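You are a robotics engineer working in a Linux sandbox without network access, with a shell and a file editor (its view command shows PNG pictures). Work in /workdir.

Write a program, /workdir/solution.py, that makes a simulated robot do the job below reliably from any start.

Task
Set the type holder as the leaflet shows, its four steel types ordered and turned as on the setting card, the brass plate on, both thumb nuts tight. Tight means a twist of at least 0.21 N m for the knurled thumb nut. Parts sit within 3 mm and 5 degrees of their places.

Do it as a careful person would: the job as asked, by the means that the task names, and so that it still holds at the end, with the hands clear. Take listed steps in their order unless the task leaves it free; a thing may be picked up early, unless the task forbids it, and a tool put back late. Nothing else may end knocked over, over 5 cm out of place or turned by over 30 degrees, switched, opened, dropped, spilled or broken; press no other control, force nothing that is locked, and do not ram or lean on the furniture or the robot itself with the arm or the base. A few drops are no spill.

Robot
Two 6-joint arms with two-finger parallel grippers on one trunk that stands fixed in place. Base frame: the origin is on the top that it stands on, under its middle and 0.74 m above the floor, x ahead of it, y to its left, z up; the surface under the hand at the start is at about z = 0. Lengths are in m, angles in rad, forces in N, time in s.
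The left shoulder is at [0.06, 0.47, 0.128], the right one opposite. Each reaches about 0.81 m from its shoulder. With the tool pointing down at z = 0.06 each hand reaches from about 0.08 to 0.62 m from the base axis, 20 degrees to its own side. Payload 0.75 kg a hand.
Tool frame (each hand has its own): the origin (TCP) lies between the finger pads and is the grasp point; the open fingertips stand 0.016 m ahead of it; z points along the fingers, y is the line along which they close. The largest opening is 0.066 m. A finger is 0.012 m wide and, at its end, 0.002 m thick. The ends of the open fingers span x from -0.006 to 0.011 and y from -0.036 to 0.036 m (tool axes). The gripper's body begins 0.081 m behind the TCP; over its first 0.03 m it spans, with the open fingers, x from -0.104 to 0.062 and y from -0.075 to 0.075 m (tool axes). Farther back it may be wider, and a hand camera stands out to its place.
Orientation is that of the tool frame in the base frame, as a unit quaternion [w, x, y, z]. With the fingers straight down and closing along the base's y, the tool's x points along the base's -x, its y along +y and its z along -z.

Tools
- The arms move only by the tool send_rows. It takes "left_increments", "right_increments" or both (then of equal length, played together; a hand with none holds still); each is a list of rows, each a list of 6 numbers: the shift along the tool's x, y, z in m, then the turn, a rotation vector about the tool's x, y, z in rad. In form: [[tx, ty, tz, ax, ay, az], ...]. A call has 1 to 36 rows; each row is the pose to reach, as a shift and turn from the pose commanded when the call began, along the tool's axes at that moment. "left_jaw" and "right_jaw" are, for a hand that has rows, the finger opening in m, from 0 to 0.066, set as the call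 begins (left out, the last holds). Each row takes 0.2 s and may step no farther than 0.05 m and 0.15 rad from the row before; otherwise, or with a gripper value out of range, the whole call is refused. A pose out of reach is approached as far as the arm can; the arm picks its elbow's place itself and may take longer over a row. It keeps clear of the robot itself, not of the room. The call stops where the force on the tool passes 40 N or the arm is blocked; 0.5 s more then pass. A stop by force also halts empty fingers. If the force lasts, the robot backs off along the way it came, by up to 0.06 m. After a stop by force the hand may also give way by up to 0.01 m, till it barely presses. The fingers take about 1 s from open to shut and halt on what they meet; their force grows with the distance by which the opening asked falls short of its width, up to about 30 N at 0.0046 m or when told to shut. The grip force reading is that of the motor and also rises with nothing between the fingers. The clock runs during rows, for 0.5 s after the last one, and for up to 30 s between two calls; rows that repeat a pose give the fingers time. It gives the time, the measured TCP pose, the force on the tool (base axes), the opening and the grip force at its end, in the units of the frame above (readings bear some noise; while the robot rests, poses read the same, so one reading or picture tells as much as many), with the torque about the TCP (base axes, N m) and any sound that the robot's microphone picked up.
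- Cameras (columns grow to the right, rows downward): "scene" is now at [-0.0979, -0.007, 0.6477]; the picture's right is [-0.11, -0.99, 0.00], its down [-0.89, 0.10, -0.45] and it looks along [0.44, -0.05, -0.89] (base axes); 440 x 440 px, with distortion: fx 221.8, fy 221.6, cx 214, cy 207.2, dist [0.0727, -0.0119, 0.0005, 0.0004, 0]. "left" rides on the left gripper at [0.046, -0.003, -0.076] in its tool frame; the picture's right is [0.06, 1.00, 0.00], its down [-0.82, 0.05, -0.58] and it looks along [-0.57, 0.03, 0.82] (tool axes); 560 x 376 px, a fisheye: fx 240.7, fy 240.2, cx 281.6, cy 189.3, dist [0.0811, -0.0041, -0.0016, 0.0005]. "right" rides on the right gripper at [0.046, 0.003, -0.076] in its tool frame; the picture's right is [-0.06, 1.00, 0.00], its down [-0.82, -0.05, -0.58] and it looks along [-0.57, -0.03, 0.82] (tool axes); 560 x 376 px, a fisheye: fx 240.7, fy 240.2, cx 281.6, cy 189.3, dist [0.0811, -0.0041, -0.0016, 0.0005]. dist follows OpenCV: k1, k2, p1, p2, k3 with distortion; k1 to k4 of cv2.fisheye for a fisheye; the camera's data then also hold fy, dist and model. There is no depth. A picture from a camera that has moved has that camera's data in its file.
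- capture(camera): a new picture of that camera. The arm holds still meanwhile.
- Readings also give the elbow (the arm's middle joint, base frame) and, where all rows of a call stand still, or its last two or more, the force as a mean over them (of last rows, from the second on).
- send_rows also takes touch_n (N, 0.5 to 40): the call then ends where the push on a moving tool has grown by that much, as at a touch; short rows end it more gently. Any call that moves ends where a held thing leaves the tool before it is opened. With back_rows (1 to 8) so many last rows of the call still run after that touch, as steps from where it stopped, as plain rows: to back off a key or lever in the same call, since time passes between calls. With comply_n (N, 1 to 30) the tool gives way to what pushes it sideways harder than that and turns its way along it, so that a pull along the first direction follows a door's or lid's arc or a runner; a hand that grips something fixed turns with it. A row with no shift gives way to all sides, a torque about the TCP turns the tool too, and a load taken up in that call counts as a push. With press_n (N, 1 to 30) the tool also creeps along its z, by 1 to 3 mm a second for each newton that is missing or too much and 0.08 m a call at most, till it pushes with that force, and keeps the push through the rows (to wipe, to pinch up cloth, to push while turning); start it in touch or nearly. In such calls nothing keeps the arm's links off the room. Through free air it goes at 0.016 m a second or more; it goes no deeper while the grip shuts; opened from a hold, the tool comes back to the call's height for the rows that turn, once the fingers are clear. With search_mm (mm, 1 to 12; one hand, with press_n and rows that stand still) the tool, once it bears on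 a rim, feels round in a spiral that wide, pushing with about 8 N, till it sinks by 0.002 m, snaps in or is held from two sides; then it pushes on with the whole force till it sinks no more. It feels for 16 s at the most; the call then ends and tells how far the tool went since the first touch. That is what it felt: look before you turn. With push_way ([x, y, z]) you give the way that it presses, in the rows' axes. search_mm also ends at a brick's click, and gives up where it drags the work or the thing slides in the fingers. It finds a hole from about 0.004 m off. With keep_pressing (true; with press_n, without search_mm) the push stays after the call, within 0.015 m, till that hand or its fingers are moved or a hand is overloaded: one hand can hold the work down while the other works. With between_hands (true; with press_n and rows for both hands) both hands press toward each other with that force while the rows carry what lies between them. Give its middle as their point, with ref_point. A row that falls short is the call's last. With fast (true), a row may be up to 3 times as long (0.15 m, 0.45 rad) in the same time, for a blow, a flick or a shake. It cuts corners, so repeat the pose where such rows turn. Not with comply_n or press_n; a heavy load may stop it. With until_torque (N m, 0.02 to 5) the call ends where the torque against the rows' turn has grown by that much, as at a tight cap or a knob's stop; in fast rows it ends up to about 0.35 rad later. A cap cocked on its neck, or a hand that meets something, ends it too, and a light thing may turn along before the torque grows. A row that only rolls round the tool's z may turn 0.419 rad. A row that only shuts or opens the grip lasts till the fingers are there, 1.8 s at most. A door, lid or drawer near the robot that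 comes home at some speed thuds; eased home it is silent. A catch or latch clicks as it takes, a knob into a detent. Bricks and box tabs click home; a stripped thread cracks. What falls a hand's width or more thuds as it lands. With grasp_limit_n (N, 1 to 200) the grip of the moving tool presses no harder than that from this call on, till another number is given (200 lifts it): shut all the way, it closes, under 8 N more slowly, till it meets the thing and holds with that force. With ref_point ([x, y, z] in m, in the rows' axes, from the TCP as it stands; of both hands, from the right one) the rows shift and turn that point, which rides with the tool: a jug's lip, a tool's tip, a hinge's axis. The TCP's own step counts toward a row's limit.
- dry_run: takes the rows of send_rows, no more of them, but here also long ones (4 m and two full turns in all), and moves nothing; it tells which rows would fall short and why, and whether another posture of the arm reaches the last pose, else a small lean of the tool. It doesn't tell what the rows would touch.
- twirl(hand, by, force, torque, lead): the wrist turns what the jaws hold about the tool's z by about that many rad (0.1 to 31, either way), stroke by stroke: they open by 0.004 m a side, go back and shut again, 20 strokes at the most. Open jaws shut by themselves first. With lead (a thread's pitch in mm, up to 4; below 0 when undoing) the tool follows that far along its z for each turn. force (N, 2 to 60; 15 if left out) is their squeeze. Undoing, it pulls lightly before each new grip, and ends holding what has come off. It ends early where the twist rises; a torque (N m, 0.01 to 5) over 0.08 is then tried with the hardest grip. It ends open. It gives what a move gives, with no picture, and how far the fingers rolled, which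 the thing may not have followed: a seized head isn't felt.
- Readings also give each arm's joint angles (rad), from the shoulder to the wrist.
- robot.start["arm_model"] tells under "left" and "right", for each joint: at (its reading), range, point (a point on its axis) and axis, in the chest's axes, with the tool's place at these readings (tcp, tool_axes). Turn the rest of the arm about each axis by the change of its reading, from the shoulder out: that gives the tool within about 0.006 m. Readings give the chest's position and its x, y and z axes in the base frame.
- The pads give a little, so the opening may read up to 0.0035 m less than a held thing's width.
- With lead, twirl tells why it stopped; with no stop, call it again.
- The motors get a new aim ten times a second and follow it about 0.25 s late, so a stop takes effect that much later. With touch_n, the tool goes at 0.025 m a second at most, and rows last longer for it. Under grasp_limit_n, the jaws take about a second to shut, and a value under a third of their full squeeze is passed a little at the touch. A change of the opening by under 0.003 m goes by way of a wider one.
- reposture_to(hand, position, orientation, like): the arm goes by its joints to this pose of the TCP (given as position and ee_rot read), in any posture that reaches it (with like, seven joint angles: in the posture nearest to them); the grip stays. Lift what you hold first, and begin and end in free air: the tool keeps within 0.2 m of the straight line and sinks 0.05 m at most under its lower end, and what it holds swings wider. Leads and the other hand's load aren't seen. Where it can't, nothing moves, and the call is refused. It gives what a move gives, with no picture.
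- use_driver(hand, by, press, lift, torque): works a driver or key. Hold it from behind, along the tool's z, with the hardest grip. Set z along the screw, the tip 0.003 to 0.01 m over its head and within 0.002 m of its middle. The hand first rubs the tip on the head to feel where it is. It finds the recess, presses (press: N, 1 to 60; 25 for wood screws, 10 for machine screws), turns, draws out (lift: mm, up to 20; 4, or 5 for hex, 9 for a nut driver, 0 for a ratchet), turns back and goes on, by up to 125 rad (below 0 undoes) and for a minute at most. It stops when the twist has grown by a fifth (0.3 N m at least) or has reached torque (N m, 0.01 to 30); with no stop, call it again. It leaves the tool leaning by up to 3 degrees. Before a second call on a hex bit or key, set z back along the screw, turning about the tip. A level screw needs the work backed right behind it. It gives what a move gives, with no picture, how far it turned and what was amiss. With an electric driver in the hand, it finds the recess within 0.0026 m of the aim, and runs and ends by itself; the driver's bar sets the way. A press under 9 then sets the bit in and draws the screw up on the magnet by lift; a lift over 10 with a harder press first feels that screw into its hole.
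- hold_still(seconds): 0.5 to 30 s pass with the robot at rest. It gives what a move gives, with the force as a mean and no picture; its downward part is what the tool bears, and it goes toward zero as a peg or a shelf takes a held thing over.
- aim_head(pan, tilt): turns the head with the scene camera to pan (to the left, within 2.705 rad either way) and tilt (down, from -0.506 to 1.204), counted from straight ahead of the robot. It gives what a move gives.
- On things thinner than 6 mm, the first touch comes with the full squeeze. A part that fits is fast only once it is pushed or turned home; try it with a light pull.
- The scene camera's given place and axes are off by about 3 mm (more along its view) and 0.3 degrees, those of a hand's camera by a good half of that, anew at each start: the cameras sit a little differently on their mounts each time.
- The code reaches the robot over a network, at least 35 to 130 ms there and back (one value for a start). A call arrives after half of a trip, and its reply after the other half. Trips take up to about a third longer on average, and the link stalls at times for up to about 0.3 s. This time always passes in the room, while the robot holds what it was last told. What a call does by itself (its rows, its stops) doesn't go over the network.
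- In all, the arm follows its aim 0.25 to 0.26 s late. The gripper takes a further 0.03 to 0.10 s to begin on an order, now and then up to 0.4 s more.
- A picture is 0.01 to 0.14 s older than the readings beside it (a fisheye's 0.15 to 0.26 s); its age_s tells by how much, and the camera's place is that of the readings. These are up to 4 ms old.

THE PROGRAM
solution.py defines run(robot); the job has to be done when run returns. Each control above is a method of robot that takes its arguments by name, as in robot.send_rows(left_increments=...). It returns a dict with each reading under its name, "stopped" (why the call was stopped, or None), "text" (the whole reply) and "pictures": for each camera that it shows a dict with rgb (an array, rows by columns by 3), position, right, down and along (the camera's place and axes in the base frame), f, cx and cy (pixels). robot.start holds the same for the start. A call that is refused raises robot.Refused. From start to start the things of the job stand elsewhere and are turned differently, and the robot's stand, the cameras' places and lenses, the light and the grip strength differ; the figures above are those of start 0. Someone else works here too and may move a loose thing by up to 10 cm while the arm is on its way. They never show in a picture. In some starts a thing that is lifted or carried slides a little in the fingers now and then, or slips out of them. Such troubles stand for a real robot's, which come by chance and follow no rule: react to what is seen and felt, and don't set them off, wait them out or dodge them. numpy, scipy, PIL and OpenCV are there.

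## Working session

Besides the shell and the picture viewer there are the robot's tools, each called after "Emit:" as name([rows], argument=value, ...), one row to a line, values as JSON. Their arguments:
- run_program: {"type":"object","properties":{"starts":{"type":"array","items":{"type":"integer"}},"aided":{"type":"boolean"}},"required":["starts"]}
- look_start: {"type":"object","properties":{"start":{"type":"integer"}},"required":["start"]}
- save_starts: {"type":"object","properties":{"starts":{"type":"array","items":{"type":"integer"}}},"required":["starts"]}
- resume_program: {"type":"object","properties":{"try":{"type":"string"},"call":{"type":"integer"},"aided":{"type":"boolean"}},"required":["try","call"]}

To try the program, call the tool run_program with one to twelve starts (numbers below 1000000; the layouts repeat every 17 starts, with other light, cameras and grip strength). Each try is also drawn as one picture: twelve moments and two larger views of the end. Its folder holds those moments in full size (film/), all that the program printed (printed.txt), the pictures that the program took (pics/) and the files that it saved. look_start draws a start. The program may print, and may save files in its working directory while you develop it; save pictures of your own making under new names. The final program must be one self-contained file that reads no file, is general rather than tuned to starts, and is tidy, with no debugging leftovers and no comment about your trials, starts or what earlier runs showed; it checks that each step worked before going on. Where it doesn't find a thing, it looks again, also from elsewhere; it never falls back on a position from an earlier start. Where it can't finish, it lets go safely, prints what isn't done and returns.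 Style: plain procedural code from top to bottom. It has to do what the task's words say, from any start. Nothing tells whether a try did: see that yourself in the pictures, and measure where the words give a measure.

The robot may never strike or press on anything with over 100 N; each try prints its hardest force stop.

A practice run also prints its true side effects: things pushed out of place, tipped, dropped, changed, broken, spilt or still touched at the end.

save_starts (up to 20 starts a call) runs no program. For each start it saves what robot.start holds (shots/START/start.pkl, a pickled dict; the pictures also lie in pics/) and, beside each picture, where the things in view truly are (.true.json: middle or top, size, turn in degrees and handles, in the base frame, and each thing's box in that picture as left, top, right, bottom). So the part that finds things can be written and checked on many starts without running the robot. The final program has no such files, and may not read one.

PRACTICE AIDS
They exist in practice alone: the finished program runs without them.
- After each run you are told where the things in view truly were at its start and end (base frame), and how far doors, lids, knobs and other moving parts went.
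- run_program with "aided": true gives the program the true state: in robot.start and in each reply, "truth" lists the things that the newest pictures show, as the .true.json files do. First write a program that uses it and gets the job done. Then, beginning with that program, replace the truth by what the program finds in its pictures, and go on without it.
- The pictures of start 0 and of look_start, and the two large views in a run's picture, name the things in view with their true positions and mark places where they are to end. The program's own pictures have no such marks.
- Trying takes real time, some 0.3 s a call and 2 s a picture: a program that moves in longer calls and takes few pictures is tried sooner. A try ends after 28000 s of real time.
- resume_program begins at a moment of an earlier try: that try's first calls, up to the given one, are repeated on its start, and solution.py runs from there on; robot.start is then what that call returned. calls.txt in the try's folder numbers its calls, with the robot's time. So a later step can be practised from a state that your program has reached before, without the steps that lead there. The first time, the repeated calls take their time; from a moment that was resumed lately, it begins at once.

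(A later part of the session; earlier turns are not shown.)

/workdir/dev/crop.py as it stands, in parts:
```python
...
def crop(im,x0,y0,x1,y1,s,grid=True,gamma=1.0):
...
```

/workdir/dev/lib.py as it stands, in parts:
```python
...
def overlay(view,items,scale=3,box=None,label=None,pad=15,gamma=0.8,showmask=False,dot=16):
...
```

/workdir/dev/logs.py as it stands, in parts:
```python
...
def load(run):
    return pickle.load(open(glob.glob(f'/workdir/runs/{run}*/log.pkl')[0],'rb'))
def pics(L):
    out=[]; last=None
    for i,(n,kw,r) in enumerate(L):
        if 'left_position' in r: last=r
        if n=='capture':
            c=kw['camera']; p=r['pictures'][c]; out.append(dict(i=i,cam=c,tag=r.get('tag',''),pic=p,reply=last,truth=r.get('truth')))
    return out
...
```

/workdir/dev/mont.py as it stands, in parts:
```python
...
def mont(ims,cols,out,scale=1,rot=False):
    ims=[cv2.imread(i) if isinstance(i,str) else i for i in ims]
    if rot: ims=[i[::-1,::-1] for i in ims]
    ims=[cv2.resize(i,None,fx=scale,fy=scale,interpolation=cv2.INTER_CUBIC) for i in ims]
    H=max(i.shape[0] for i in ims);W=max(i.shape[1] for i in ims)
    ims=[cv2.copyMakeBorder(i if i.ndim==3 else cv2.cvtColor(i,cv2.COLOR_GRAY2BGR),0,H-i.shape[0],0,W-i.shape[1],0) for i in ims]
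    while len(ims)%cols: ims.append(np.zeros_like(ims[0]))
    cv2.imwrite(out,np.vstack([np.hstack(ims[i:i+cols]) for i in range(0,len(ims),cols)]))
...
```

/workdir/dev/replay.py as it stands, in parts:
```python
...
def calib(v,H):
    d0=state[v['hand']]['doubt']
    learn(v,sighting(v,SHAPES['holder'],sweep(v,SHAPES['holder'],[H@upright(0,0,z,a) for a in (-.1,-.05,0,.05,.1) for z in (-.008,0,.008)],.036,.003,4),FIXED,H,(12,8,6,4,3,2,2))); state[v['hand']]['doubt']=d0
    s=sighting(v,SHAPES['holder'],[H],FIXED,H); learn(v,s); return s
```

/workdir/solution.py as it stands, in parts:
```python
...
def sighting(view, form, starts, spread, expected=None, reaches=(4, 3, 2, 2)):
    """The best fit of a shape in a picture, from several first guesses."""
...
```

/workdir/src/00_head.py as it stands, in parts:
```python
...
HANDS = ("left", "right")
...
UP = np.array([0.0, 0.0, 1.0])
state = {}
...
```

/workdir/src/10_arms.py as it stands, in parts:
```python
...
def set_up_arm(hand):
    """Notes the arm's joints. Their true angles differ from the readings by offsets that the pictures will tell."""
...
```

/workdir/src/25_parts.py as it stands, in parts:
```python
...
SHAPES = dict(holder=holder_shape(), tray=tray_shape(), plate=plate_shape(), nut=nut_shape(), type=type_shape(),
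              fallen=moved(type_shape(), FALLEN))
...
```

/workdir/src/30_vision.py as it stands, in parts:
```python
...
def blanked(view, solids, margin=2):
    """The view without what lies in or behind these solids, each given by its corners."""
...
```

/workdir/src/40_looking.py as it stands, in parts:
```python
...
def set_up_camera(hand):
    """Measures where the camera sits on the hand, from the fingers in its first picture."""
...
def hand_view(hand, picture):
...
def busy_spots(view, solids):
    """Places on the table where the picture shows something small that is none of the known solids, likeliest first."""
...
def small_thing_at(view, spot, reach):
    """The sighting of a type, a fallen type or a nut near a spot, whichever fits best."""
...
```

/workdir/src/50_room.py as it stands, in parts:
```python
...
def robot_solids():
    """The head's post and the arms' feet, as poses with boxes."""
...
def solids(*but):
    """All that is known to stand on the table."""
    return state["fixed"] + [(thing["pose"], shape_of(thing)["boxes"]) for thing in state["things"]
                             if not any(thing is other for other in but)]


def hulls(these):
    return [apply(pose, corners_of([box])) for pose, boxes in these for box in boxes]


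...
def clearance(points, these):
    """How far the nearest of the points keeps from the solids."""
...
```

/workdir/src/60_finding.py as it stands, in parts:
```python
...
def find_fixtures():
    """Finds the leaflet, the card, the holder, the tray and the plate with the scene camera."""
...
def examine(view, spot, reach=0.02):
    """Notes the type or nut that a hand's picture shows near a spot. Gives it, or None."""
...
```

```bash
cd /workdir && cat src/50_room.py src/60_finding.py dev/ex5.py dev/rec.py dev/lib.py dev/replay.py
```

```text
# ---------------------------------------------------------------- room to move

TRAVEL_HEIGHT = 0.14
OPEN = 0.05


def robot_solids():
    """The head's post and the arms' feet, as poses with boxes."""
    solids = [(frame((0, 0, 0.06), turn((0, -0.3, 0))), [(-0.022, 0.022, -0.022, 0.022, 0, 0.45)])]
    for yaw in np.arange(4) * np.pi / 4:
        solids.append((upright(0, 0, 0, yaw), [(-0.043, 0.043, -0.018, 0.018, 0, 0.04), (-0.03, 0.03, -0.012, 0.012, 0, 0.08)]))
        solids += [(upright(*state[hand]["point"][0][:2], 0, yaw), [(-0.104, 0.104, -0.043, 0.043, 0, 0.012),
                                                                    (-0.066, 0.066, -0.027, 0.027, 0, 0.08)]) for hand in HANDS]
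    return solids + [(frame(state[hand]["point"][0] * (1, 1, 0)), [(-0.22, 0, -0.07, 0.07, 0, 0.08)]) for hand in HANDS]


def sheet_solid(name, pose):
    half, depth, height = SHEETS[name]
    return pose @ frame(axes=turn((0, np.arctan2(depth, height), 0))), [(0, 0.06, -half, half, 0, np.hypot(depth, height))]


def shape_of(thing):
    return SHAPES[thing.get("sign") or thing["kind"]] if thing["kind"] == "type" else SHAPES[thing["kind"]]


def solids(*but):
    """All that is known to stand on the table."""
    return state["fixed"] + [(thing["pose"], shape_of(thing)["boxes"]) for thing in state["things"]
                             if not any(thing is other for other in but)]


def hulls(these):
    return [apply(pose, corners_of([box])) for pose, boxes in these for box in boxes]


def gripper_points(opening):
    """Points on the fingers and on the gripper's body, in the tool's axes."""
    points = []
    for rise in np.r_[np.arange(0, 0.04, 0.004), 0.046, 0.055, 0.07]:
        front, back, thick = -0.003 - 0.37 * rise, 0.009 + 0.19 * rise, 0.002 + 0.44 * min(rise, 0.055)
        for x, y in ((front, 0), (front, 0.5 * thick), ((front + back) / 2, 0), ((front + back) / 2, 0.8 * thick), (back, 0), (back, thick)):
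            points += [(x, side * (opening / 2 + y), 0.0168 - rise) for side in (1, -1)]
    rim = oblong(-0.104, 0.07, -0.075, 0.075, 0)
    rim = np.vstack([np.linspace(a, b, 8, endpoint=False) for a, b in zip(rim, np.roll(rim, -1, 0))])
    return np.vstack([points, rim - 0.079 * UP, rim * 0.5 - 0.079 * UP, rim - 0.115 * UP, rim * 0.35 - 0.2 * UP])


def clearance(points, these):
    """How far the nearest of the points keeps from the solids."""
    least = 1.0
    for pose, boxes in these:
        boxes = np.array(boxes)
        local = apply(inverse(pose), points)[:, None]
        outside = np.maximum(boxes[:, 0::2] - local, local - boxes[:, 1::2])
        least = min(least, (np.linalg.norm(np.maximum(outside, 0), axis=2) + np.minimum(outside.max(2), 0)).min())
    return least


def posture(hand, pose, bend=0.45):
    """Joint angles for a pose that lies well within the arm's reach, else None."""
    arm = state[hand]
    if np.linalg.norm(pose[:3, 3] - 0.205 * pose[:3, 2] - arm["point"][1]) > 0.62:
        return None
    angles = solve(hand, pose)
    if angles is None or angles[2] < bend or abs(angles[4]) < 0.3:
        return None
    inside = (angles - arm["offset"] > arm["range"][:, 0] + 0.07) & (angles - arm["offset"] < arm["range"][:, 1] - 0.07)
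    return angles if inside.all() else None


def within_reach(hand, pose):
    """The pose, leaned outward as far as the arm needs to get there; None where that doesn't help."""
    axis = unit(np.cross(pose[:3, 3] - state[hand]["point"][0], UP))
    for lean in np.arange(0, 0.65, 0.08):
        leaned = frame(pose[:3, 3], turn(axis * lean) @ pose[:3, :3])
        if posture(hand, leaned, 0.4) is not None:
            return leaned
    return None


def raised(hand, pose, height=TRAVEL_HEIGHT):
    return within_reach(hand, shifted(pose, UP * max(0, height - pose[2, 3])))


def tool_over(x, y, z, yaw):
    return frame((x, y, z), turn((0, 0, yaw)) @ DOWN)


def bearing(hand, point):
    """The tool's yaw at which the wrist is not rolled."""
    away = np.asarray(point)[:2] - state[hand]["point"][0][:2]
    return np.arctan2(away[1], away[0])


def course(hand, route):
    """Poses along a route from where the tool is, closely spaced."""
    stations = [read_angles(hand) + state[hand]["offset"]] + [solve(hand, pose) for pose in route]
    poses = []
    for start, end in zip(stations, stations[1:]):
        poses += path_between(hand, start, end, np.linspace(0, 1, 2 + int(np.abs(end - start).max() / 0.25))[1:])
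    return poses


def robot_allows(hand, route):
    """Asks the robot whether the arm gets along a route without meeting the robot itself."""
    poses = course(hand, route)
    poses = [poses[i] for i in np.unique(np.linspace(0, len(poses) - 1, 36).round().astype(int))]
    angles, read = read_angles(hand) + state[hand]["offset"], []
    for pose in poses:
        angles = solve(hand, pose, angles)
        if angles is None:
            return False
        read.append(forward(hand, angles - state[hand]["offset"])[0])
    try:
        reply = state["robot"].dry_run(**{hand + "_increments": rows_to(read_pose(hand), read)})
    except state["robot"].Refused:
        return False
    state["why"] = reply["text"]
    return "fall short" not in reply["text"]


def routes(hand, goal):
    """Ways to a pose through the free space over the table, the plainest first."""
    here = tool_pose(hand)
    for height in (TRAVEL_HEIGHT, TRAVEL_HEIGHT + 0.06):
        up, over = raised(hand, here, height), raised(hand, goal, height)
        if over is None:
            continue
        first = [] if up is None or here[2, 3] > height - 0.015 else [up]
        last = [over, goal] if goal[2, 3] < height - 0.001 else [goal]
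        yield first + last
        for x, y in ((0.21, 0.2), (0.17, 0.25), (0.24, 0.08), (0.27, 0.3)):
            place = (x, np.sign(state[hand]["point"][0][1]) * y)
            rolls = [solve(hand, pose)[5] for pose in (here, over)]
            yield first + [tool_over(*place, height, bearing(hand, place) + roll) for roll in rolls] + last


def travel(hand, goal, rest=2, jaw=None):
    """Takes the tool, and what it holds, to a pose without touching anything."""
    held = state[hand]["held"]
    points = gripper_points(max(jaw or 0, reading(hand, "grip_width")))
    if held:
        points = np.vstack([points, apply(held["in_hand"], corners_of(shape_of(held)["boxes"]))])
    around = solids(held)
    for route in routes(hand, goal):
        high = [pose for pose in course(hand, route) if pose[2, 3] > TRAVEL_HEIGHT - 0.02]
        if all(clearance(apply(pose, points), around) > 0.008 for pose in high) and robot_allows(hand, route):
            for pose in route:
                last = pose is route[-1]
                stopped = move(hand, pose, rest=rest * last, jaw=jaw if last or pose[2, 3] > 0.12 and pose is not route[0] else None)
                if stopped:
                    raise Trouble("the %s arm was stopped on its way: %s" % (hand, stopped))
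            return
    raise Trouble("the %s arm has no free way" % hand)


def park(hand):
    x, y = state[hand]["point"][0][:2] + (0.16, 0)
    if np.linalg.norm(tool_pose(hand)[:3, 3] - (x, y, 0.3)) > 0.04:
        travel(hand, tool_over(x, y, 0.3, 0), rest=0)


def use(hand):
    """Gets the other arm out of this one's way."""
    park(HANDS[hand == "left"])


# ---------------------------------------------------------------- finding things

def scene_view(pan=0.0, tilt=1.1):
    for hand in HANDS:
        park(hand)
    if np.abs(np.subtract(state["reply"]["head pan, tilt"], (pan, tilt))).max() > 0.02:
        state["robot"].aim_head(pan=pan, tilt=tilt)
        state["reply"] = state["robot"].hold_still(seconds=0.5)
    picture = state["robot"].capture(camera="scene")["pictures"]["scene"]
    arms = [corners_of([(-0.15, 0.12, y - 0.06, y + 0.06, 0, 0.45)]) for y in (state[hand]["point"][0][1] for hand in HANDS)]
    return blanked(view_of(picture, camera_of(picture)), arms)


def find_fixtures():
    """Finds the leaflet, the card, the holder, the tray and the plate with the scene camera."""
    wanted = dict(leaflet=((0.2, 0.6), (-0.45, 0.45), 0, np.arange(-0.5, 0.51, 0.1)),
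                  card=((0.2, 0.6), (-0.45, 0.45), 0, np.arange(-0.5, 0.51, 0.1)),
                  holder=((0.05, 0.4), (-0.2, 0.3), 0, np.arange(-0.2, 0.21, 0.1)),
                  tray=((0.05, 0.4), (0.0, 0.5), 0, [-0.15, 0, 0.15]),
                  plate=((-0.05, 0.45), (-0.45, 0.2), 0.014, np.arange(-1.5, 1.6, 0.2)))
    for pan, tilt in ((0.0, 1.1), (0.25, 0.95), (-0.25, 0.95)):
        view = scene_view(pan, tilt)
        for name in list(wanted):
            pose = search_table(blanked(view, hulls(solid for solid in state["fixed"] if solid[1][0][5] > 0.15)), name, *wanted[name])
            if pose is None:
                continue
            del wanted[name]
            state[name] = pose
            if name in SHEETS:
                state["fixed"].append(sheet_solid(name, pose))
            elif name == "plate":
                state["things"].append(dict(kind="plate", pose=pose))
                state["fixed"].append((pose, [(-0.023, 0.023, -0.068, 0.068, -0.014, -0.009)]))
            else:
                state["fixed"].append((pose, SHAPES[name]["boxes"]))
        if not wanted:
            break
    if "holder" in wanted or "plate" in wanted:
        raise Trouble("the holder or the plate was not found")
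    return view


def calibrate(hand):
    """Learns the arm's joint offsets from a look along the holder."""
    use(hand)
    holder, side = state["holder"], np.sign(state[hand]["point"][0][1])
    doubt = state[hand]["doubt"]
    for along, height in ((0.085, 0.15), (0.12, 0.19), (0.06, 0.2)):
        x, y, _ = apply(holder, (0, side * along, 0))
        travel(hand, within_reach(hand, tool_over(max(x, 0.14), y, height, -side * np.pi / 2)))
        view = snap(hand)
        guesses = [holder @ upright(0, 0, z, yaw) for yaw in np.arange(-0.1, 0.11, 0.05) for z in (-0.008, 0, 0.008)]
        seen = sighting(view, SHAPES["holder"], sweep(view, SHAPES["holder"], guesses, 0.036, 0.003, 4), FIXED, holder, (12, 8, 6, 4, 3, 2, 2))
        if seen["score"] > 0.5:
            learn(view, seen)
            state[hand]["doubt"] = doubt
            learn(view, sighting(view, SHAPES["holder"], [holder], FIXED, holder))
            return
    raise Trouble("the %s hand's camera did not find the holder" % hand)


def hover_over(spot, height=0.13):
    """Takes the nearer hand over a spot, so that its camera sees what is there."""
    for hand in sorted(HANDS, key=lambda hand: np.linalg.norm(spot[:2] - state[hand]["point"][0][:2])):
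        for roll in (0, 0.8, -0.8, 1.6, -1.6, 2.4, -2.4):
            pose = within_reach(hand, tool_over(spot[0], spot[1], height, bearing(hand, spot) + roll))
            if pose is not None and clearance(apply(pose, gripper_points(OPEN)), solids()) > 0.02:
                use(hand)
                try:
                    travel(hand, pose, jaw=OPEN)
                    return hand
                except Trouble:
                    pass
    return None


def examine(view, spot, reach=0.02):
    """Notes the type or nut that a hand's picture shows near a spot. Gives it, or None."""
    known = [thing for thing in solids() if np.linalg.norm(thing[0][:2, 3] - spot[:2]) < 0.3]
    seen = small_thing_at(blanked(view, hulls(known), 0), spot, reach)
    thing = dict(kind=seen["kind"])
    if seen["kind"] == "type":
        thing["sign"], pose, clarity = read_sign(view, seen["pose"])
        if clarity < 0.12:
            return None
        seen = sighting(view, shape_of(thing), [pose], LOOSE)
    if seen["score"] < 0.42:
        return None
    thing["pose"] = learn(view, seen)
    state["things"].append(thing)
    return thing


def count(*kinds):
    return sum(thing["kind"] in kinds for thing in state["things"])


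def all_found():
    return count("type", "fallen") >= len(SIGNS) and count("nut") >= len(STUDS)


def find_small_things(view):
    """Looks closely at each likely spot in a scene picture until all types and nuts are known."""
    clear = blanked(view, hulls(solids()), 0)
    spots = [small_thing_at(clear, spot, 0.024) for spot in busy_spots(view, hulls(solids()))[:12]]
    for seen in spots:
        spot = seen["pose"][:3, 3]
        if all_found():
            return
        if seen["score"] > 0.4 and clearance([spot + 0.01 * UP], solids()) > 0.004:
            hand = hover_over(spot)
            if hand:
                examine(snap(hand), spot)


def run(robot):
    cv2.setNumThreads(1)
    robot=Rec(robot); state.update(robot=robot,reply=robot.start,things=[])
    for h in HANDS: set_up_arm(h); set_up_camera(h)
    state['fixed']=robot_solids()
    try: body(robot)
    except Exception: print(traceback.format_exc()[-600:],state.get('why'))
    finally: robot.dump()
def held_fit(view,h,th):
    v=dict(view,camera=state[h]['mount'])
    doubt=np.diag([.003,.003,.003,.1,.1,.1])**2
    pose,score,_=fit(v,shape_of(th),th['in_hand'],th['in_hand'],doubt,(8,6,4,3,2,2))
    note('in hand',mm(step_between(th['grip'],pose)),score); th['in_hand']=pose
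def holder_fit(view,h,th):
    tool=view['camera']@inverse(state[h]['mount'])
    v=blanked(view,hulls([(tool@th['in_hand'],shape_of(th)['boxes'])]+[(t['pose'],shape_of(t)['boxes']) for t in state['things'] if t.get('set')]))
    H=state['holder']; seen=sighting(v,SHAPES['holder'],sweep(v,SHAPES['holder'],[H],.006,.001),FIXED,H); note('holder',mm(step_between(H,seen['pose'])),seen['score']); learn(v,seen)
def body(robot):
    view=find_fixtures(); calibrate('right'); calibrate('left'); find_small_things(view)
    note([(t['kind'],t.get('sign'),(t['pose'][:2,3]*1e3).round().tolist()) for t in state['things']])
    h='left'; use(h)
    for i,sign in enumerate(SIGNS):
        th=[t for t in state['things'] if t.get('sign')==sign][0]
        tip=(0.019,0.029)[i%2]; width=(.018,.0126)[i%2]
        target=state['holder']@frame((0,POCKETS[sign],POCKET_FLOOR))
        for yaw in (-np.pi/2,np.pi/2):
            G=tool_over(0,0,tip,yaw)@frame((-.003,0,-.0168))
            if all(posture(h,shifted(p@G,UP*z),.35) is not None for p in (th['pose'],target) for z in (0,.04)): break
        else: note('no grip',sign); continue
        travel(h,shifted(th['pose']@G,.04*UP),jaw=width+.012)
        for z in (.04,0):
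            view=snap(h); seen=sighting(view,shape_of(th),sweep(view,shape_of(th),[th['pose']],.01,.0015),LOOSE); p=learn(view,seen); note(sign,'seen',mm(step_between(th['pose'],p)),seen['score']); th['pose']=p
            if z: settle(h,shifted(p@G,.03*UP),.002,1)
            settle(h,p@G)
        th['grip']=th['in_hand']=inverse(G); note('shut',set_jaw(h,0.0)*1e3,mm(step_between(p@G,tool_pose(h))),reading(h,'grasp_force')); state[h]['held']=th
        move(h,shifted(tool_pose(h),.04*UP),rest=2); held_fit(snap(h),h,th)
        over=shifted(target,UP*(BLOCK_TOP-POCKET_FLOOR))
        travel(h,shifted(over,.012*UP)@inverse(th['in_hand']))
        for z in (.008,.003):
            view=snap(h); held_fit(view,h,th); holder_fit(view,h,th); note('off',mm(step_between(over,tool_pose(h)@th['in_hand'])))
            settle(h,shifted(over,z*UP)@inverse(th['in_hand']),.0008); note('settled',mm(step_between(over,tool_pose(h)@th['in_hand'])))
        send(h,np.zeros((3,6)),press_n=6,search_mm=4); note(state['reply']['stopped'],state['reply']['time_s'],[l for l in state['reply']['text'].split('\n') if not l.startswith(('left','right','chest','head','time'))],reading(h,'wrist_force'))
        note('after',mm(step_between(over,tool_pose(h)@th['in_hand'])))
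        send(h,np.zeros((2,6))); view=snap(h); held_fit(view,h,th); holder_fit(view,h,th); e=step_between(over,tool_pose(h)@th['in_hand']); note('seen after',mm(e))
        if e[2]>-.004:
            send(h,np.zeros((3,6)),press_n=10,search_mm=6); note(state['reply']['stopped'],state['reply']['time_s'],mm(step_between(over,tool_pose(h)@th['in_hand'])))
        set_jaw(h,width+.01); state[h]['held']=None; th.update(pose=target,set=True)
        move(h,shifted(tool_pose(h),.04*UP),rest=2); snap(h)
    park(h); robot.capture(camera='scene')
import pickle, time, traceback
class Rec:
    def __init__(s,robot):
        s._r=robot; s.start=robot.start; s.Refused=robot.Refused; s.log=[('start',{},robot.start)]; s.f=open('notes.txt','w'); s.views=[]
    def __getattr__(s,n):
        f=getattr(s._r,n)
        def g(**kw):
            r=f(**kw); s.log.append((n,kw,r)); return r
        return g
    def dump(s): pickle.dump(s.log,open('log.pkl','wb'))
def note(*a):
    R=state['robot']; np.set_printoptions(precision=1,suppress=True,linewidth=200)
    print('#%d'%(len(R.log)-1),*[('%.2f'%x if isinstance(x,float) else x) for x in a],file=R.f,flush=True)
def mm(step): return np.r_[step[:3]*1e3,np.degrees(step[3:])]
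import sys,os,json,time; sys.path.insert(0,'/workdir/dev')
for f in sorted(os.listdir('/workdir/src')):
    if f<os.environ.get('UPTO','9'): exec(compile(open('/workdir/src/'+f).read(),f,'exec'))
from logs import *
from mont import mont
from crop import crop
cv2.setNumThreads(1)
np.set_printoptions(precision=4,suppress=True,linewidth=180)
def overlay(view,items,scale=3,box=None,label=None,pad=15,gamma=0.8,showmask=False,dot=16):
    im=view['rgb'][:,:,::-1].copy()
    if showmask: im[view['mask']==0]=im[view['mask']==0]//2+np.array([60,0,0],np.uint8)
    outs=[outline(view,m,p) for m,p in items]
    outs=[[a[view['mask'][nearest(view,o[1])]>0] for a in o] for o in outs]
    if box is None:
        allp=np.vstack([o[1] for o in outs]+[np.zeros((0,2))])
        if not len(allp): allp=np.array([[280,188.]])
        box=(int(allp[:,0].min()-pad),int(allp[:,1].min()-pad),int(allp[:,0].max()+pad),int(allp[:,1].max()+pad))
    elif isinstance(box,str): box=(0,0,im.shape[1],im.shape[0])
    elif np.isscalar(box):
        c=outs[0][1].mean(0) if len(outs[0][1]) else np.array([280,188]); c=c.astype(int); box=(c[0]-box,c[1]-box,c[0]+box,c[1]+box)
    o=crop(im,*box,scale,grid=False,gamma=gamma)
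    for e,px,n in outs:
        for ee,q in zip(e,px):
            c={0:(0,255,255),1:(0,255,0),-1:(255,120,0)}[int(ee[12])]
            if dot: cv2.circle(o,(int((q[0]-box[0])*scale*16),int((q[1]-box[1])*scale*16)),dot,c,-1,cv2.LINE_AA,4)
    if view['model']=='fisheye': o=o[::-1,::-1].copy()
    if label is not None: cv2.putText(o,str(label),(3,14),0,0.5,(0,0,255),2)
    return o
def truth_of(s):
    T={}
    for c in ('scene','left','right'):
        for t in json.load(open(f'/workdir/shots/{s%17}/pics/000_{c}.true.json'))['things']: T.setdefault((t['name'],tuple(t['centre'])),t)
    T=list(T.values()); g=lambda n:[t for t in T if n in t['name']]
    P=lambda t,z=0:upright(*t['centre'][:2],z,np.radians(t['yaw']+90))
    p=g('plate')[0]['centre']
    return dict(types=[P(t) for t in g('steel')],lying=[t['centre'][2]<.015 for t in g('steel')],nuts=[P(t) for t in g('nut')],plate=P(g('plate')[0],.014),card=P(g('card')[0]),leaflet=P(g('leaflet')[0]),
                holder=upright(round((p[0]+.037)*20)/20,round((p[1]+.26+.03)*20)/20-.03,0,0))
def param_fit(make,d,items,free,reaches,sig=0.003):
    # items: [view, pose, expected, doubt]
    d=dict(d); d0=dict(d)
    for reach in reaches:
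        m=make(d); E=m['edges']; m2=dict(m,edges=np.c_[E,np.arange(len(E))])
        ms=[make(dict(d,**{k:d[k]+1e-7}))['edges'] for k in free]; D=np.array([(e[:,:3]-E[:,:3])/1e-7 if len(e)==len(E) else 0*E[:,:3] for e in ms]); n=len(free); blocks=[]
        for v,pose,exp,doubt in items:
            e,px,nr=outline(v,m2,pose); k=v['mask'][nearest(v,px)]>0; e,px,nr=e[k],px[k],nr[k]
            o,pw=match(v,e,px,nr,reach)
            push=np.array([((project(v,e[:,:3]+1e-5*a,pose)-px)*nr).sum(1) for a in np.eye(3)]).T/1e-5
            Pi=np.linalg.inv(doubt)
            blocks.append((-o,np.c_[push,np.cross(e[:,:3],push)],(D[:,e[:,15].astype(int)]*push).sum(2).T,pw*e[:,14],Pi@step_between(exp,pose),Pi,e[:,14].sum()))
        sd=np.zeros(n); sp=np.zeros((len(items),6))
        for sc in (.6,.4,.3,.3):
            A=np.eye(n)/sig**2; bb=np.array([d[k]-d0[k] for k in free])/sig**2; st=[]
            for i,(r,jp,jd,w,pull,Pi,_) in enumerate(blocks):
                w=w/(1+((r+jp@sp[i]+jd@sd)/(sc*reach))**2)**2
                Hp=(jp.T*w)@jp+Pi; Hx=(jp.T*w)@jd; gp=(jp.T*w)@r+pull; Hi=np.linalg.inv(Hp)
                A+=(jd.T*w)@jd-Hx.T@Hi@Hx; bb+=(jd.T*w)@r-Hx.T@Hi@gp; st.append((Hi,Hx,gp))
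            sd=-np.linalg.solve(A,bb); sp=np.array([-Hi@(gp+Hx@sd) for Hi,Hx,gp in st])
        for k,s in zip(free,sd): d[k]+=s
        for it,s in zip(items,sp): it[1]=nudged(it[1],s)
    print('score',round(np.mean([(w*np.exp(-(r+jp@s+jd@sd)**2)).sum()/t for (r,jp,jd,w,_,_,t),s in zip(blocks,sp)]),3),{k:round(float(v)*1000,2) for k,v in d.items() if k in free})
    return d
def spread(*s): return np.diag(np.array(s,float)**2)
exec(open('/workdir/dev/lib.py').read())
def begin(run):
    s=int(run.split('start')[1]); L=load(run); P=pics(L); v=view_of(P[0]['pic'],camera_of(P[0]['pic'])); t=truth_of(s); solids=[]; t0=dict(t)
    t['tray']=shifted(t['holder'],(.005,.255,0)); t['card']=t['card']@frame((-.0637,0,0)); t['leaflet']=t['leaflet']@frame((-.0873,0,0))
    for n in ('leaflet','card','holder','tray','plate'):
        p=fit(v,SHAPES[n],sweep(v,SHAPES[n],[t[n]],.02,.004)[0],t[n],np.diag(LOOSE+FIXED*3)**2)[0]; p=upright(*p[:2,3],t[n][2,3],yaw_of(p)); t[n]=p
        if n in SHEETS:
            w,d,h=SHEETS[n]; solids.append(apply(p,[(0,w,0),(0,-w,0),(d,w,h),(d,-w,h),(d+.05,w,0),(d+.05,-w,0)]))
        else: solids+=[apply(p,corners_of([b])) for b in SHAPES[n]['boxes']]
    solids.append(apply(t['plate'],corners_of([(-.023,.023,-.068,.068,-.014,0)])))
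    for y in(-.47,.47): solids+=[circle(.06,y,.01,.112,12),corners_of([(-.2,.06,y-.07,y+.07,0,.08)]),corners_of([(-.15,.12,y-.06,y+.06,0,.45)])]
    solids+=[np.r_[circle(0,0,0,.046,12),circle(0,0,.06,.035,12)],np.r_[circle(0,0,.06,.025,8),circle(-.14,0,.5,.025,8)]]
    state.update(robot=type('o',(),dict(start=L[0][2])),reply=L[0][2])
    for h in HANDS: set_up_arm(h); set_up_camera(h)
    sh=t['holder'][:3,3]-t0['holder'][:3,3]
    for n in ('types','nuts'): t[n]=[shifted(p,sh) for p in t[n]]
    return L,P,v,t,solids
def calib(v,H):
    d0=state[v['hand']]['doubt']
    learn(v,sighting(v,SHAPES['holder'],sweep(v,SHAPES['holder'],[H@upright(0,0,z,a) for a in (-.1,-.05,0,.05,.1) for z in (-.008,0,.008)],.036,.003,4),FIXED,H,(12,8,6,4,3,2,2))); state[v['hand']]['doubt']=d0
    s=sighting(v,SHAPES['holder'],[H],FIXED,H); learn(v,s); return s
```

```bash
cd /workdir && ls runs/009_start3 runs/009_start3/pics runs/009_start3/film | head -80; cat dev/logs.py dev/mont.py dev/crop.py; cat runs/009_start3/calls.txt | head -60
```

```text
runs/009_start3:
calls.txt
film
film.png
log.pkl
notes.txt
pics
printed.txt
solution.py

runs/009_start3/film:
00_0s.png
01_6s.png
02_16s.png
03_30s.png
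04_37s.png
05_47s.png
06_56s.png
07_72s.png
08_77s.png
09_90s.png
10_96s.png
11_106s.png

runs/009_start3/pics:
000_left.json
000_left.png
000_right.json
000_right.png
000_scene.json
000_scene.png
008_scene.json
008_scene.png
012_right.json
012_right.png
018_left.json
018_left.png
023_left.json
023_left.png
028_left.json
028_left.png
033_left.json
033_left.png
038_left.json
038_left.png
042_left.json
042_left.png
050_right.json
050_right.png
057_left.json
057_left.png
063_left.json
063_left.png
069_left.json
069_left.png
075_left.json
075_left.png
079_left.json
079_left.png
087_left.json
087_left.png
090_left.json
090_left.png
import pickle,glob,cv2,numpy as np
def load(run):
    return pickle.load(open(glob.glob(f'/workdir/runs/{run}*/log.pkl')[0],'rb'))
def pics(L):
    out=[]; last=None
    for i,(n,kw,r) in enumerate(L):
        if 'left_position' in r: last=r
        if n=='capture':
            c=kw['camera']; p=r['pictures'][c]; out.append(dict(i=i,cam=c,tag=r.get('tag',''),pic=p,reply=last,truth=r.get('truth')))
    return out
def bgr(p,label=None,rot=True):
    im=p['rgb'][:,:,::-1]
    im=(im[::-1,::-1] if rot and p['model']=='fisheye' else im).copy()
    if label is not None: cv2.putText(im,str(label),(5,20),0,0.6,(0,255,0),2)
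    return im
import sys,cv2,numpy as np
def mont(ims,cols,out,scale=1,rot=False):
    ims=[cv2.imread(i) if isinstance(i,str) else i for i in ims]
    if rot: ims=[i[::-1,::-1] for i in ims]
    ims=[cv2.resize(i,None,fx=scale,fy=scale,interpolation=cv2.INTER_CUBIC) for i in ims]
    H=max(i.shape[0] for i in ims);W=max(i.shape[1] for i in ims)
    ims=[cv2.copyMakeBorder(i if i.ndim==3 else cv2.cvtColor(i,cv2.COLOR_GRAY2BGR),0,H-i.shape[0],0,W-i.shape[1],0) for i in ims]
    while len(ims)%cols: ims.append(np.zeros_like(ims[0]))
    cv2.imwrite(out,np.vstack([np.hstack(ims[i:i+cols]) for i in range(0,len(ims),cols)]))
if __name__=='__main__':
    mont(sys.argv[5:],int(sys.argv[2]),sys.argv[1],float(sys.argv[3]),int(sys.argv[4]))
import sys,cv2,numpy as np
def crop(im,x0,y0,x1,y1,s,grid=True,gamma=1.0):
    if isinstance(im,str): im=cv2.imread(im)
    M=np.array([[s,0,-x0*s],[0,s,-y0*s]],float)
    o=cv2.warpAffine(im,M,(int((x1-x0)*s),int((y1-y0)*s)),flags=cv2.INTER_CUBIC)
    if gamma!=1: o=(255*(o/255.)**gamma).astype(np.uint8)
    if grid:
        for x in range(-(-x0//10)*10,x1,10):
            cv2.line(o,(int((x-x0)*s),0),(int((x-x0)*s),6),(0,255,0)); 
            if x%20==0: cv2.putText(o,str(x),(int((x-x0)*s)-10,18),0,0.4,(0,255,0))
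        for y in range(-(-y0//10)*10,y1,10):
            cv2.line(o,(0,int((y-y0)*s)),(6,int((y-y0)*s)),(0,255,0)); cv2.putText(o,str(y),(8,int((y-y0)*s)+4),0,0.4,(0,255,0))
    return o
1 0.2 s dry_run
2 2.1 s send_rows
3 2.2 s dry_run
4 4.1 s send_rows
5 5.2 s aim_head
6 6.3 s hold_still
7 6.4 s capture
8 11.0 s dry_run
9 15.7 s send_rows
10 15.8 s capture
11 16.6 s dry_run
12 20.8 s send_rows
13 21.0 s dry_run
14 25.2 s send_rows
15 25.4 s capture
16 30.3 s dry_run
17 33.3 s send_rows
18 34.5 s send_rows
19 34.6 s capture
20 35.2 s dry_run
21 36.6 s send_rows
22 37.9 s send_rows
23 38.0 s capture
24 38.5 s dry_run
25 40.6 s send_rows
26 41.8 s send_rows
27 41.9 s capture
28 42.5 s dry_run
29 46.2 s send_rows
30 47.4 s send_rows
31 47.5 s capture
32 48.1 s dry_run
33 50.3 s send_rows
34 51.5 s send_rows
35 51.6 s capture
36 52.2 s dry_run
37 56.2 s send_rows
38 56.4 s dry_run
39 60.0 s send_rows
40 61.2 s send_rows
41 61.3 s capture
42 62.0 s dry_run
43 65.7 s send_rows
44 66.0 s dry_run
45 71.8 s send_rows
46 73.4 s send_rows
47 73.5 s capture
48 74.7 s send_rows
49 75.9 s send_rows
50 77.0 s send_rows
51 78.0 s send_rows
52 78.1 s capture
53 79.3 s send_rows
54 80.3 s send_rows
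55 81.7 s send_rows
56 83.3 s send_rows
57 83.5 s capture
58 83.8 s dry_run
59 85.0 s send_rows
60 88.2 s send_rows
```

View /workdir/start0/pics/000_scene.png

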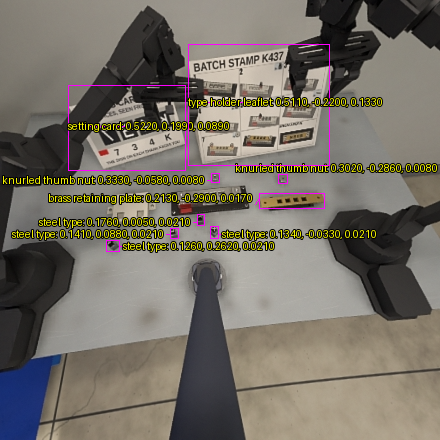

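```bash
cd /workdir && cat > v/a.py <<'EOF'
exec(open('/workdir/dev/lib.py').read())
L=load('009_start3'); P=pics(L)
print([(p['i'],p['cam']) for p in P])
pic=P[0]['pic']
class R: 
    start=L[0][2]
    def capture(s,camera): return dict(pictures=dict(scene=pic))
state.update(robot=R(),reply=L[6][2],things=[])
for h in HANDS: set_up_arm(h); set_up_camera(h)
state['fixed']=robot_solids()
park=lambda h:None
state['reply']["head pan, tilt"]=[0,1.1]
view=find_fixtures()
print(state['holder'][:3,3])
clear = blanked(view, hulls(solids()), 0)
for spot in busy_spots(view, hulls(solids()))[:12]:
    s=small_thing_at(clear,spot,.024); print(spot,s['kind'],s['pose'][:2,3],s['score'],clearance([s['pose'][:3,3]+.01*UP],solids()))
im=view['rgb'][:,:,::-1].copy(); im2=im.copy(); im2[clear['mask']==0]//=2
cv2.imwrite('v/a.png',np.vstack([crop(im,60,130,360,300,3,False),crop(im2,60,130,360,300,3,False)]))
EOF
python3 v/a.py
```

```text
[(7, 'scene'), (10, 'right'), (15, 'left'), (19, 'left'), (23, 'left'), (27, 'left'), (31, 'left'), (35, 'left'), (41, 'right'), (47, 'left'), (52, 'left'), (57, 'left'), (62, 'left'), (66, 'left'), (72, 'left'), (75, 'left')]
[0.1992 0.0691 0.    ]
[0.358  0.32   0.2205] type [0.3502 0.3153] 0.870028642220421 0.05941564059257417
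[0.316  0.232  0.2057] type [0.3033 0.2265] 0.8165359220355662 0.07000443081476952
[0.356  0.438  0.1895] type [0.3459 0.427 ] 0.844303395378886 0.10019011928398516
[0.122  0.004  0.1798] fallen [0.1375 0.0062] 0.7634958876172255 0.019709963862601394
[0.288  0.216  0.1595] type [0.3033 0.2265] 0.8165359220355662 0.07000443081476952
[0.33   0.414  0.1403] type [0.3459 0.427 ] 0.844303395378886 0.10019011928398516
[0.364  0.13   0.1237] nut [0.3724 0.1271] 0.5751634790848958 0.05366066333724415
[ 0.078  -0.232   0.1195] nut [ 0.0843 -0.2359] 0.689052439238682 0.05582783259744296
[ 0.24   -0.574   0.0752] fallen [ 0.2551 -0.5899] 0.39351814545280916 0.11926203840645956
[0.496  0.194  0.0678] fallen [0.5017 0.2166] 0.45116580008447454 0.03787604513686954
[ 0.26   -0.57    0.0673] fallen [ 0.2551 -0.5899] 0.39351814545280916 0.11926203840645956
[0.124  0.354  0.0326] nut [0.1098 0.373 ] 0.23708137499207343 -0.00013195515170229266
```

View /workdir/v/a.png

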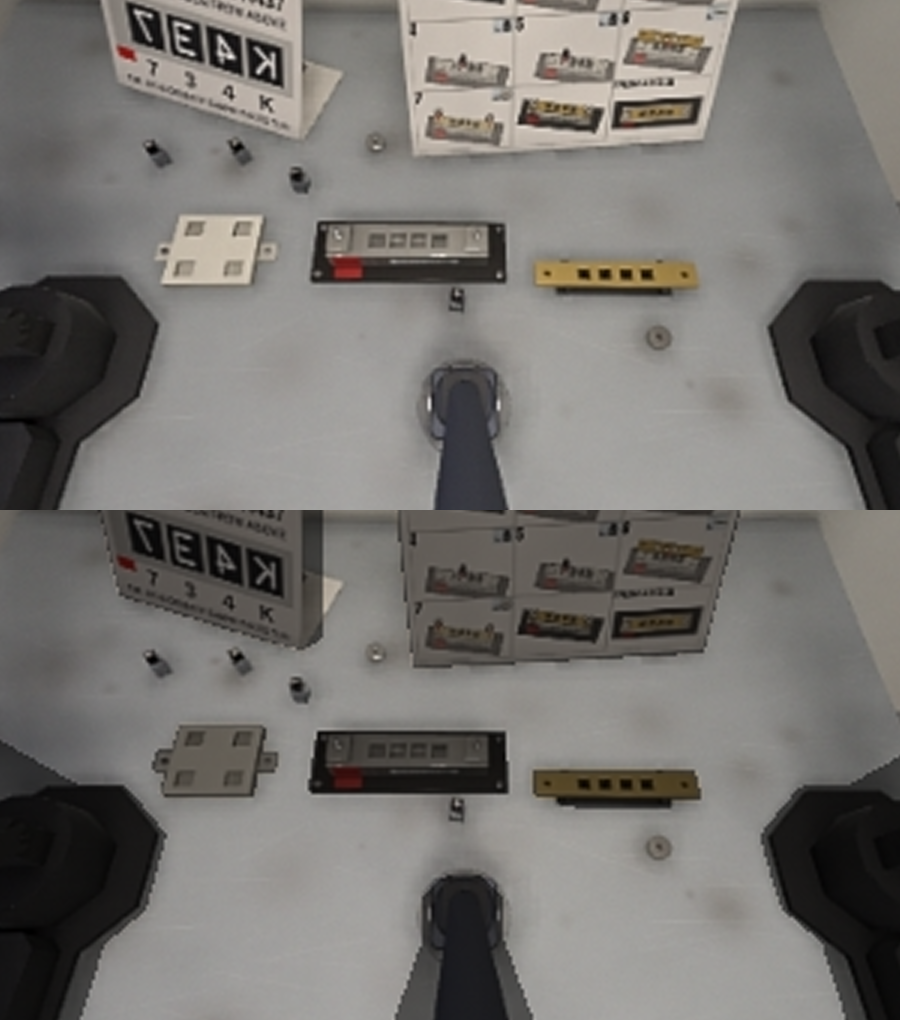

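```bash
cd /workdir && cat >> v/a.py <<'EOF'
exec(open('/workdir/dev/replay.py').read().split('\n',1)[1])
ims=[]
for p in P[1:9]:
    state['reply']=p['reply']; v=hand_view(p['cam'],p['pic'])
    if p['i'] in (10,15): print(calib(v,state['holder'])['score']); continue
    spot={19:(.3502,.3153),23:(.3033,.2265),27:(.3459,.427),31:(.1375,.0062),35:(.3724,.1271),41:(.0843,-.2359)}[p['i']]
    th=examine(v,np.array(spot)); print(p['i'],th and (th['kind'],th.get('sign')),[(s['kind'],round(s['score'],2),s['pose'][:2,3]) for s in state['all']],state.get('likeness'))
    if p['i']==31:
        ims=[overlay(v,[(SHAPES[s['kind']],s['pose'])],5,50) for s in state['all']]+[bgr(p['pic'])]
mont(ims,2,'v/a.png')
EOF
python3 v/a.py | tail -8
```

```text
0.2046707860028233
0.1215731534664544
19 None [('type', np.float64(0.14), array([0.345 , 0.2978])), ('fallen', np.float64(0.28), array([0.3354, 0.2965])), ('nut', np.float64(0.13), array([0.3587, 0.2945]))] None
23 None [('type', np.float64(0.06), array([0.2839, 0.2479])), ('fallen', np.float64(0.11), array([0.2831, 0.2497])), ('nut', np.float64(0.05), array([0.2808, 0.2503]))] None
27 None [('type', np.float64(0.02), array([0.3385, 0.4225])), ('fallen', np.float64(0.02), array([0.3258, 0.4364])), ('nut', np.float64(0.02), array([0.3305, 0.4308]))] None
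31 None [('type', np.float64(0.2), array([ 0.1355, -0.0103])), ('fallen', np.float64(0.27), array([0.1356, 0.0271])), ('nut', np.float64(0.16), array([0.1273, 0.0258]))] None
35 None [('type', np.float64(0.1), array([0.377, 0.151])), ('fallen', np.float64(0.14), array([0.3753, 0.1493])), ('nut', np.float64(0.11), array([0.3681, 0.1464]))] None
41 None [('type', 0.0, array([ 0.0643, -0.2559])), ('fallen', 0.0, array([ 0.0643, -0.2559])), ('nut', 0.0, array([ 0.0643, -0.2559]))] 0.33233708
```

View /workdir/v/a.png

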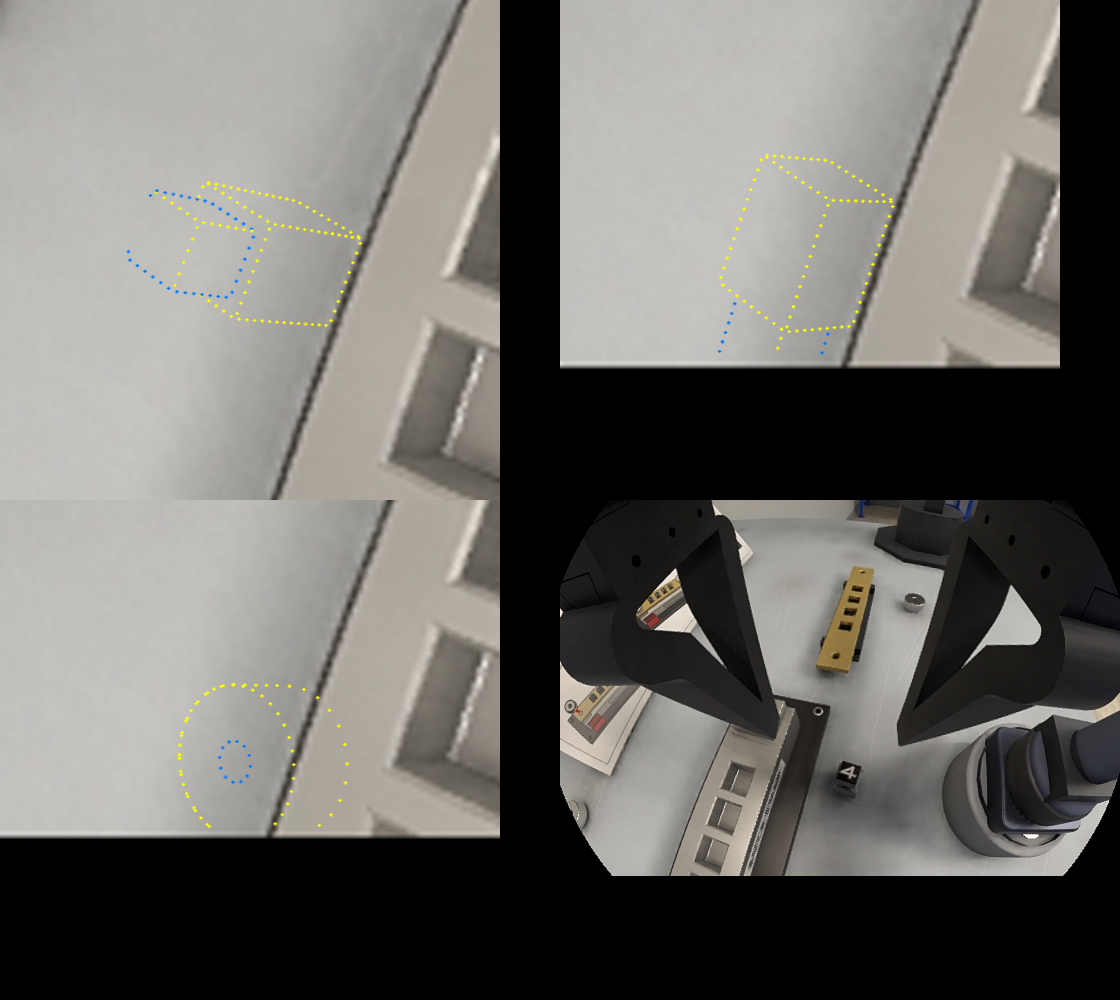

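```bash
cd /workdir && cat > dev/play.py <<'EOF'
"""Replays a try's log through that try's own solution.py (or the present sources), keeping every sighting."""
import sys,os,glob,pickle,io
sys.path.insert(0,'/workdir/dev')
_lib=open('/workdir/dev/lib.py').read()
class End(BaseException): pass
class Player:
    class Refused(Exception): pass
    def __init__(s,log,upto): s.L=log; s.start=log[0][2]; s.i=0; s.upto=upto; s.log=[log[0]]; s.f=io.StringIO()
    def __getattr__(s,n):
        def g(**kw):
            if s.i>=s.upto or s.i+1>=len(s.L): raise End('end')
            if s.L[s.i+1][0]!=n: raise End('mismatch at %d: %s vs %s'%(s.i+1,n,s.L[s.i+1][0]))
            s.i+=1; s.log.append(s.L[s.i])
            if s.L[s.i][2] is None: raise s.Refused()
            return s.L[s.i][2]
        return g
    def dump(s): pass
def play(run,upto=10**9,fresh=False,patch=''):
    d=glob.glob(f'/workdir/runs/{run}*')[0]; G=globals()
    exec(_lib.replace("if f<os.environ.get('UPTO','9')","if False"). replace("cv2.setNumThreads(1)","import cv2,numpy as np; cv2.setNumThreads(1)"),G)
    exec(compile(open('/workdir/solution.py' if fresh else d+'/solution.py').read(),'solution','exec'),G)
    exec(patch,G)
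    G['L']=L=pickle.load(open(d+'/log.pkl','rb')); P=G['P']=Player(L,upto); G['Rec']=lambda r:r; G['S']=S=[]
    f0=G['fit']
    def fit(view,form,pose,expected,doubt,*a,**k):
        r=f0(view,form,pose,expected,doubt,*a,**k)
        name=[n for n,s in SHAPES.items() if s is form]
        S.append(dict(i=P.i,view={k:v for k,v in view.items() if k in('rgb','mask','camera','model','dist','f','fy','cx','cy','hand')},form=form,name=name[0] if name else '?',start=pose,expected=expected,pose=r[0],score=r[1])); return r
    G['fit']=fit
    try: G['run'](P)
    except End as e: print(e)
def show(calls,out='/workdir/v/a.png',cols=4,scale=3,box=60,best=True,names=None,**kw):
    ims=[]
    for i in calls:
        ss=[s for s in S if s['i']==i and (names is None or s['name'] in names)]
        if best: ss=[max([s for s in ss if s['name']==n],key=lambda s:s['score']) for n in dict.fromkeys(s['name'] for s in ss)]
        ims+=[overlay(s['view'],[(s['form'],s['pose'])],scale,box,'%d %s %.2f'%(i,s['name'],s['score']),**kw) for s in ss]
    mont(ims,cols,out)
EOF
cat > v/a.py <<'EOF'
exec(open('/workdir/dev/play.py').read())
play('009_start3',32)
print(state.get('likeness'),[(s['name'],round(s['score'],2)) for s in S if s['i']==31])
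show([31],scale=4,box=40,showmask=True)
EOF
python3 v/a.py
```

```text
end
0.49380618 [('type', np.float64(0.46)), ('type', np.float64(0.34)), ('fallen', np.float64(0.4)), ('fallen', np.float64(0.38)), ('nut', np.float64(0.38))]
```

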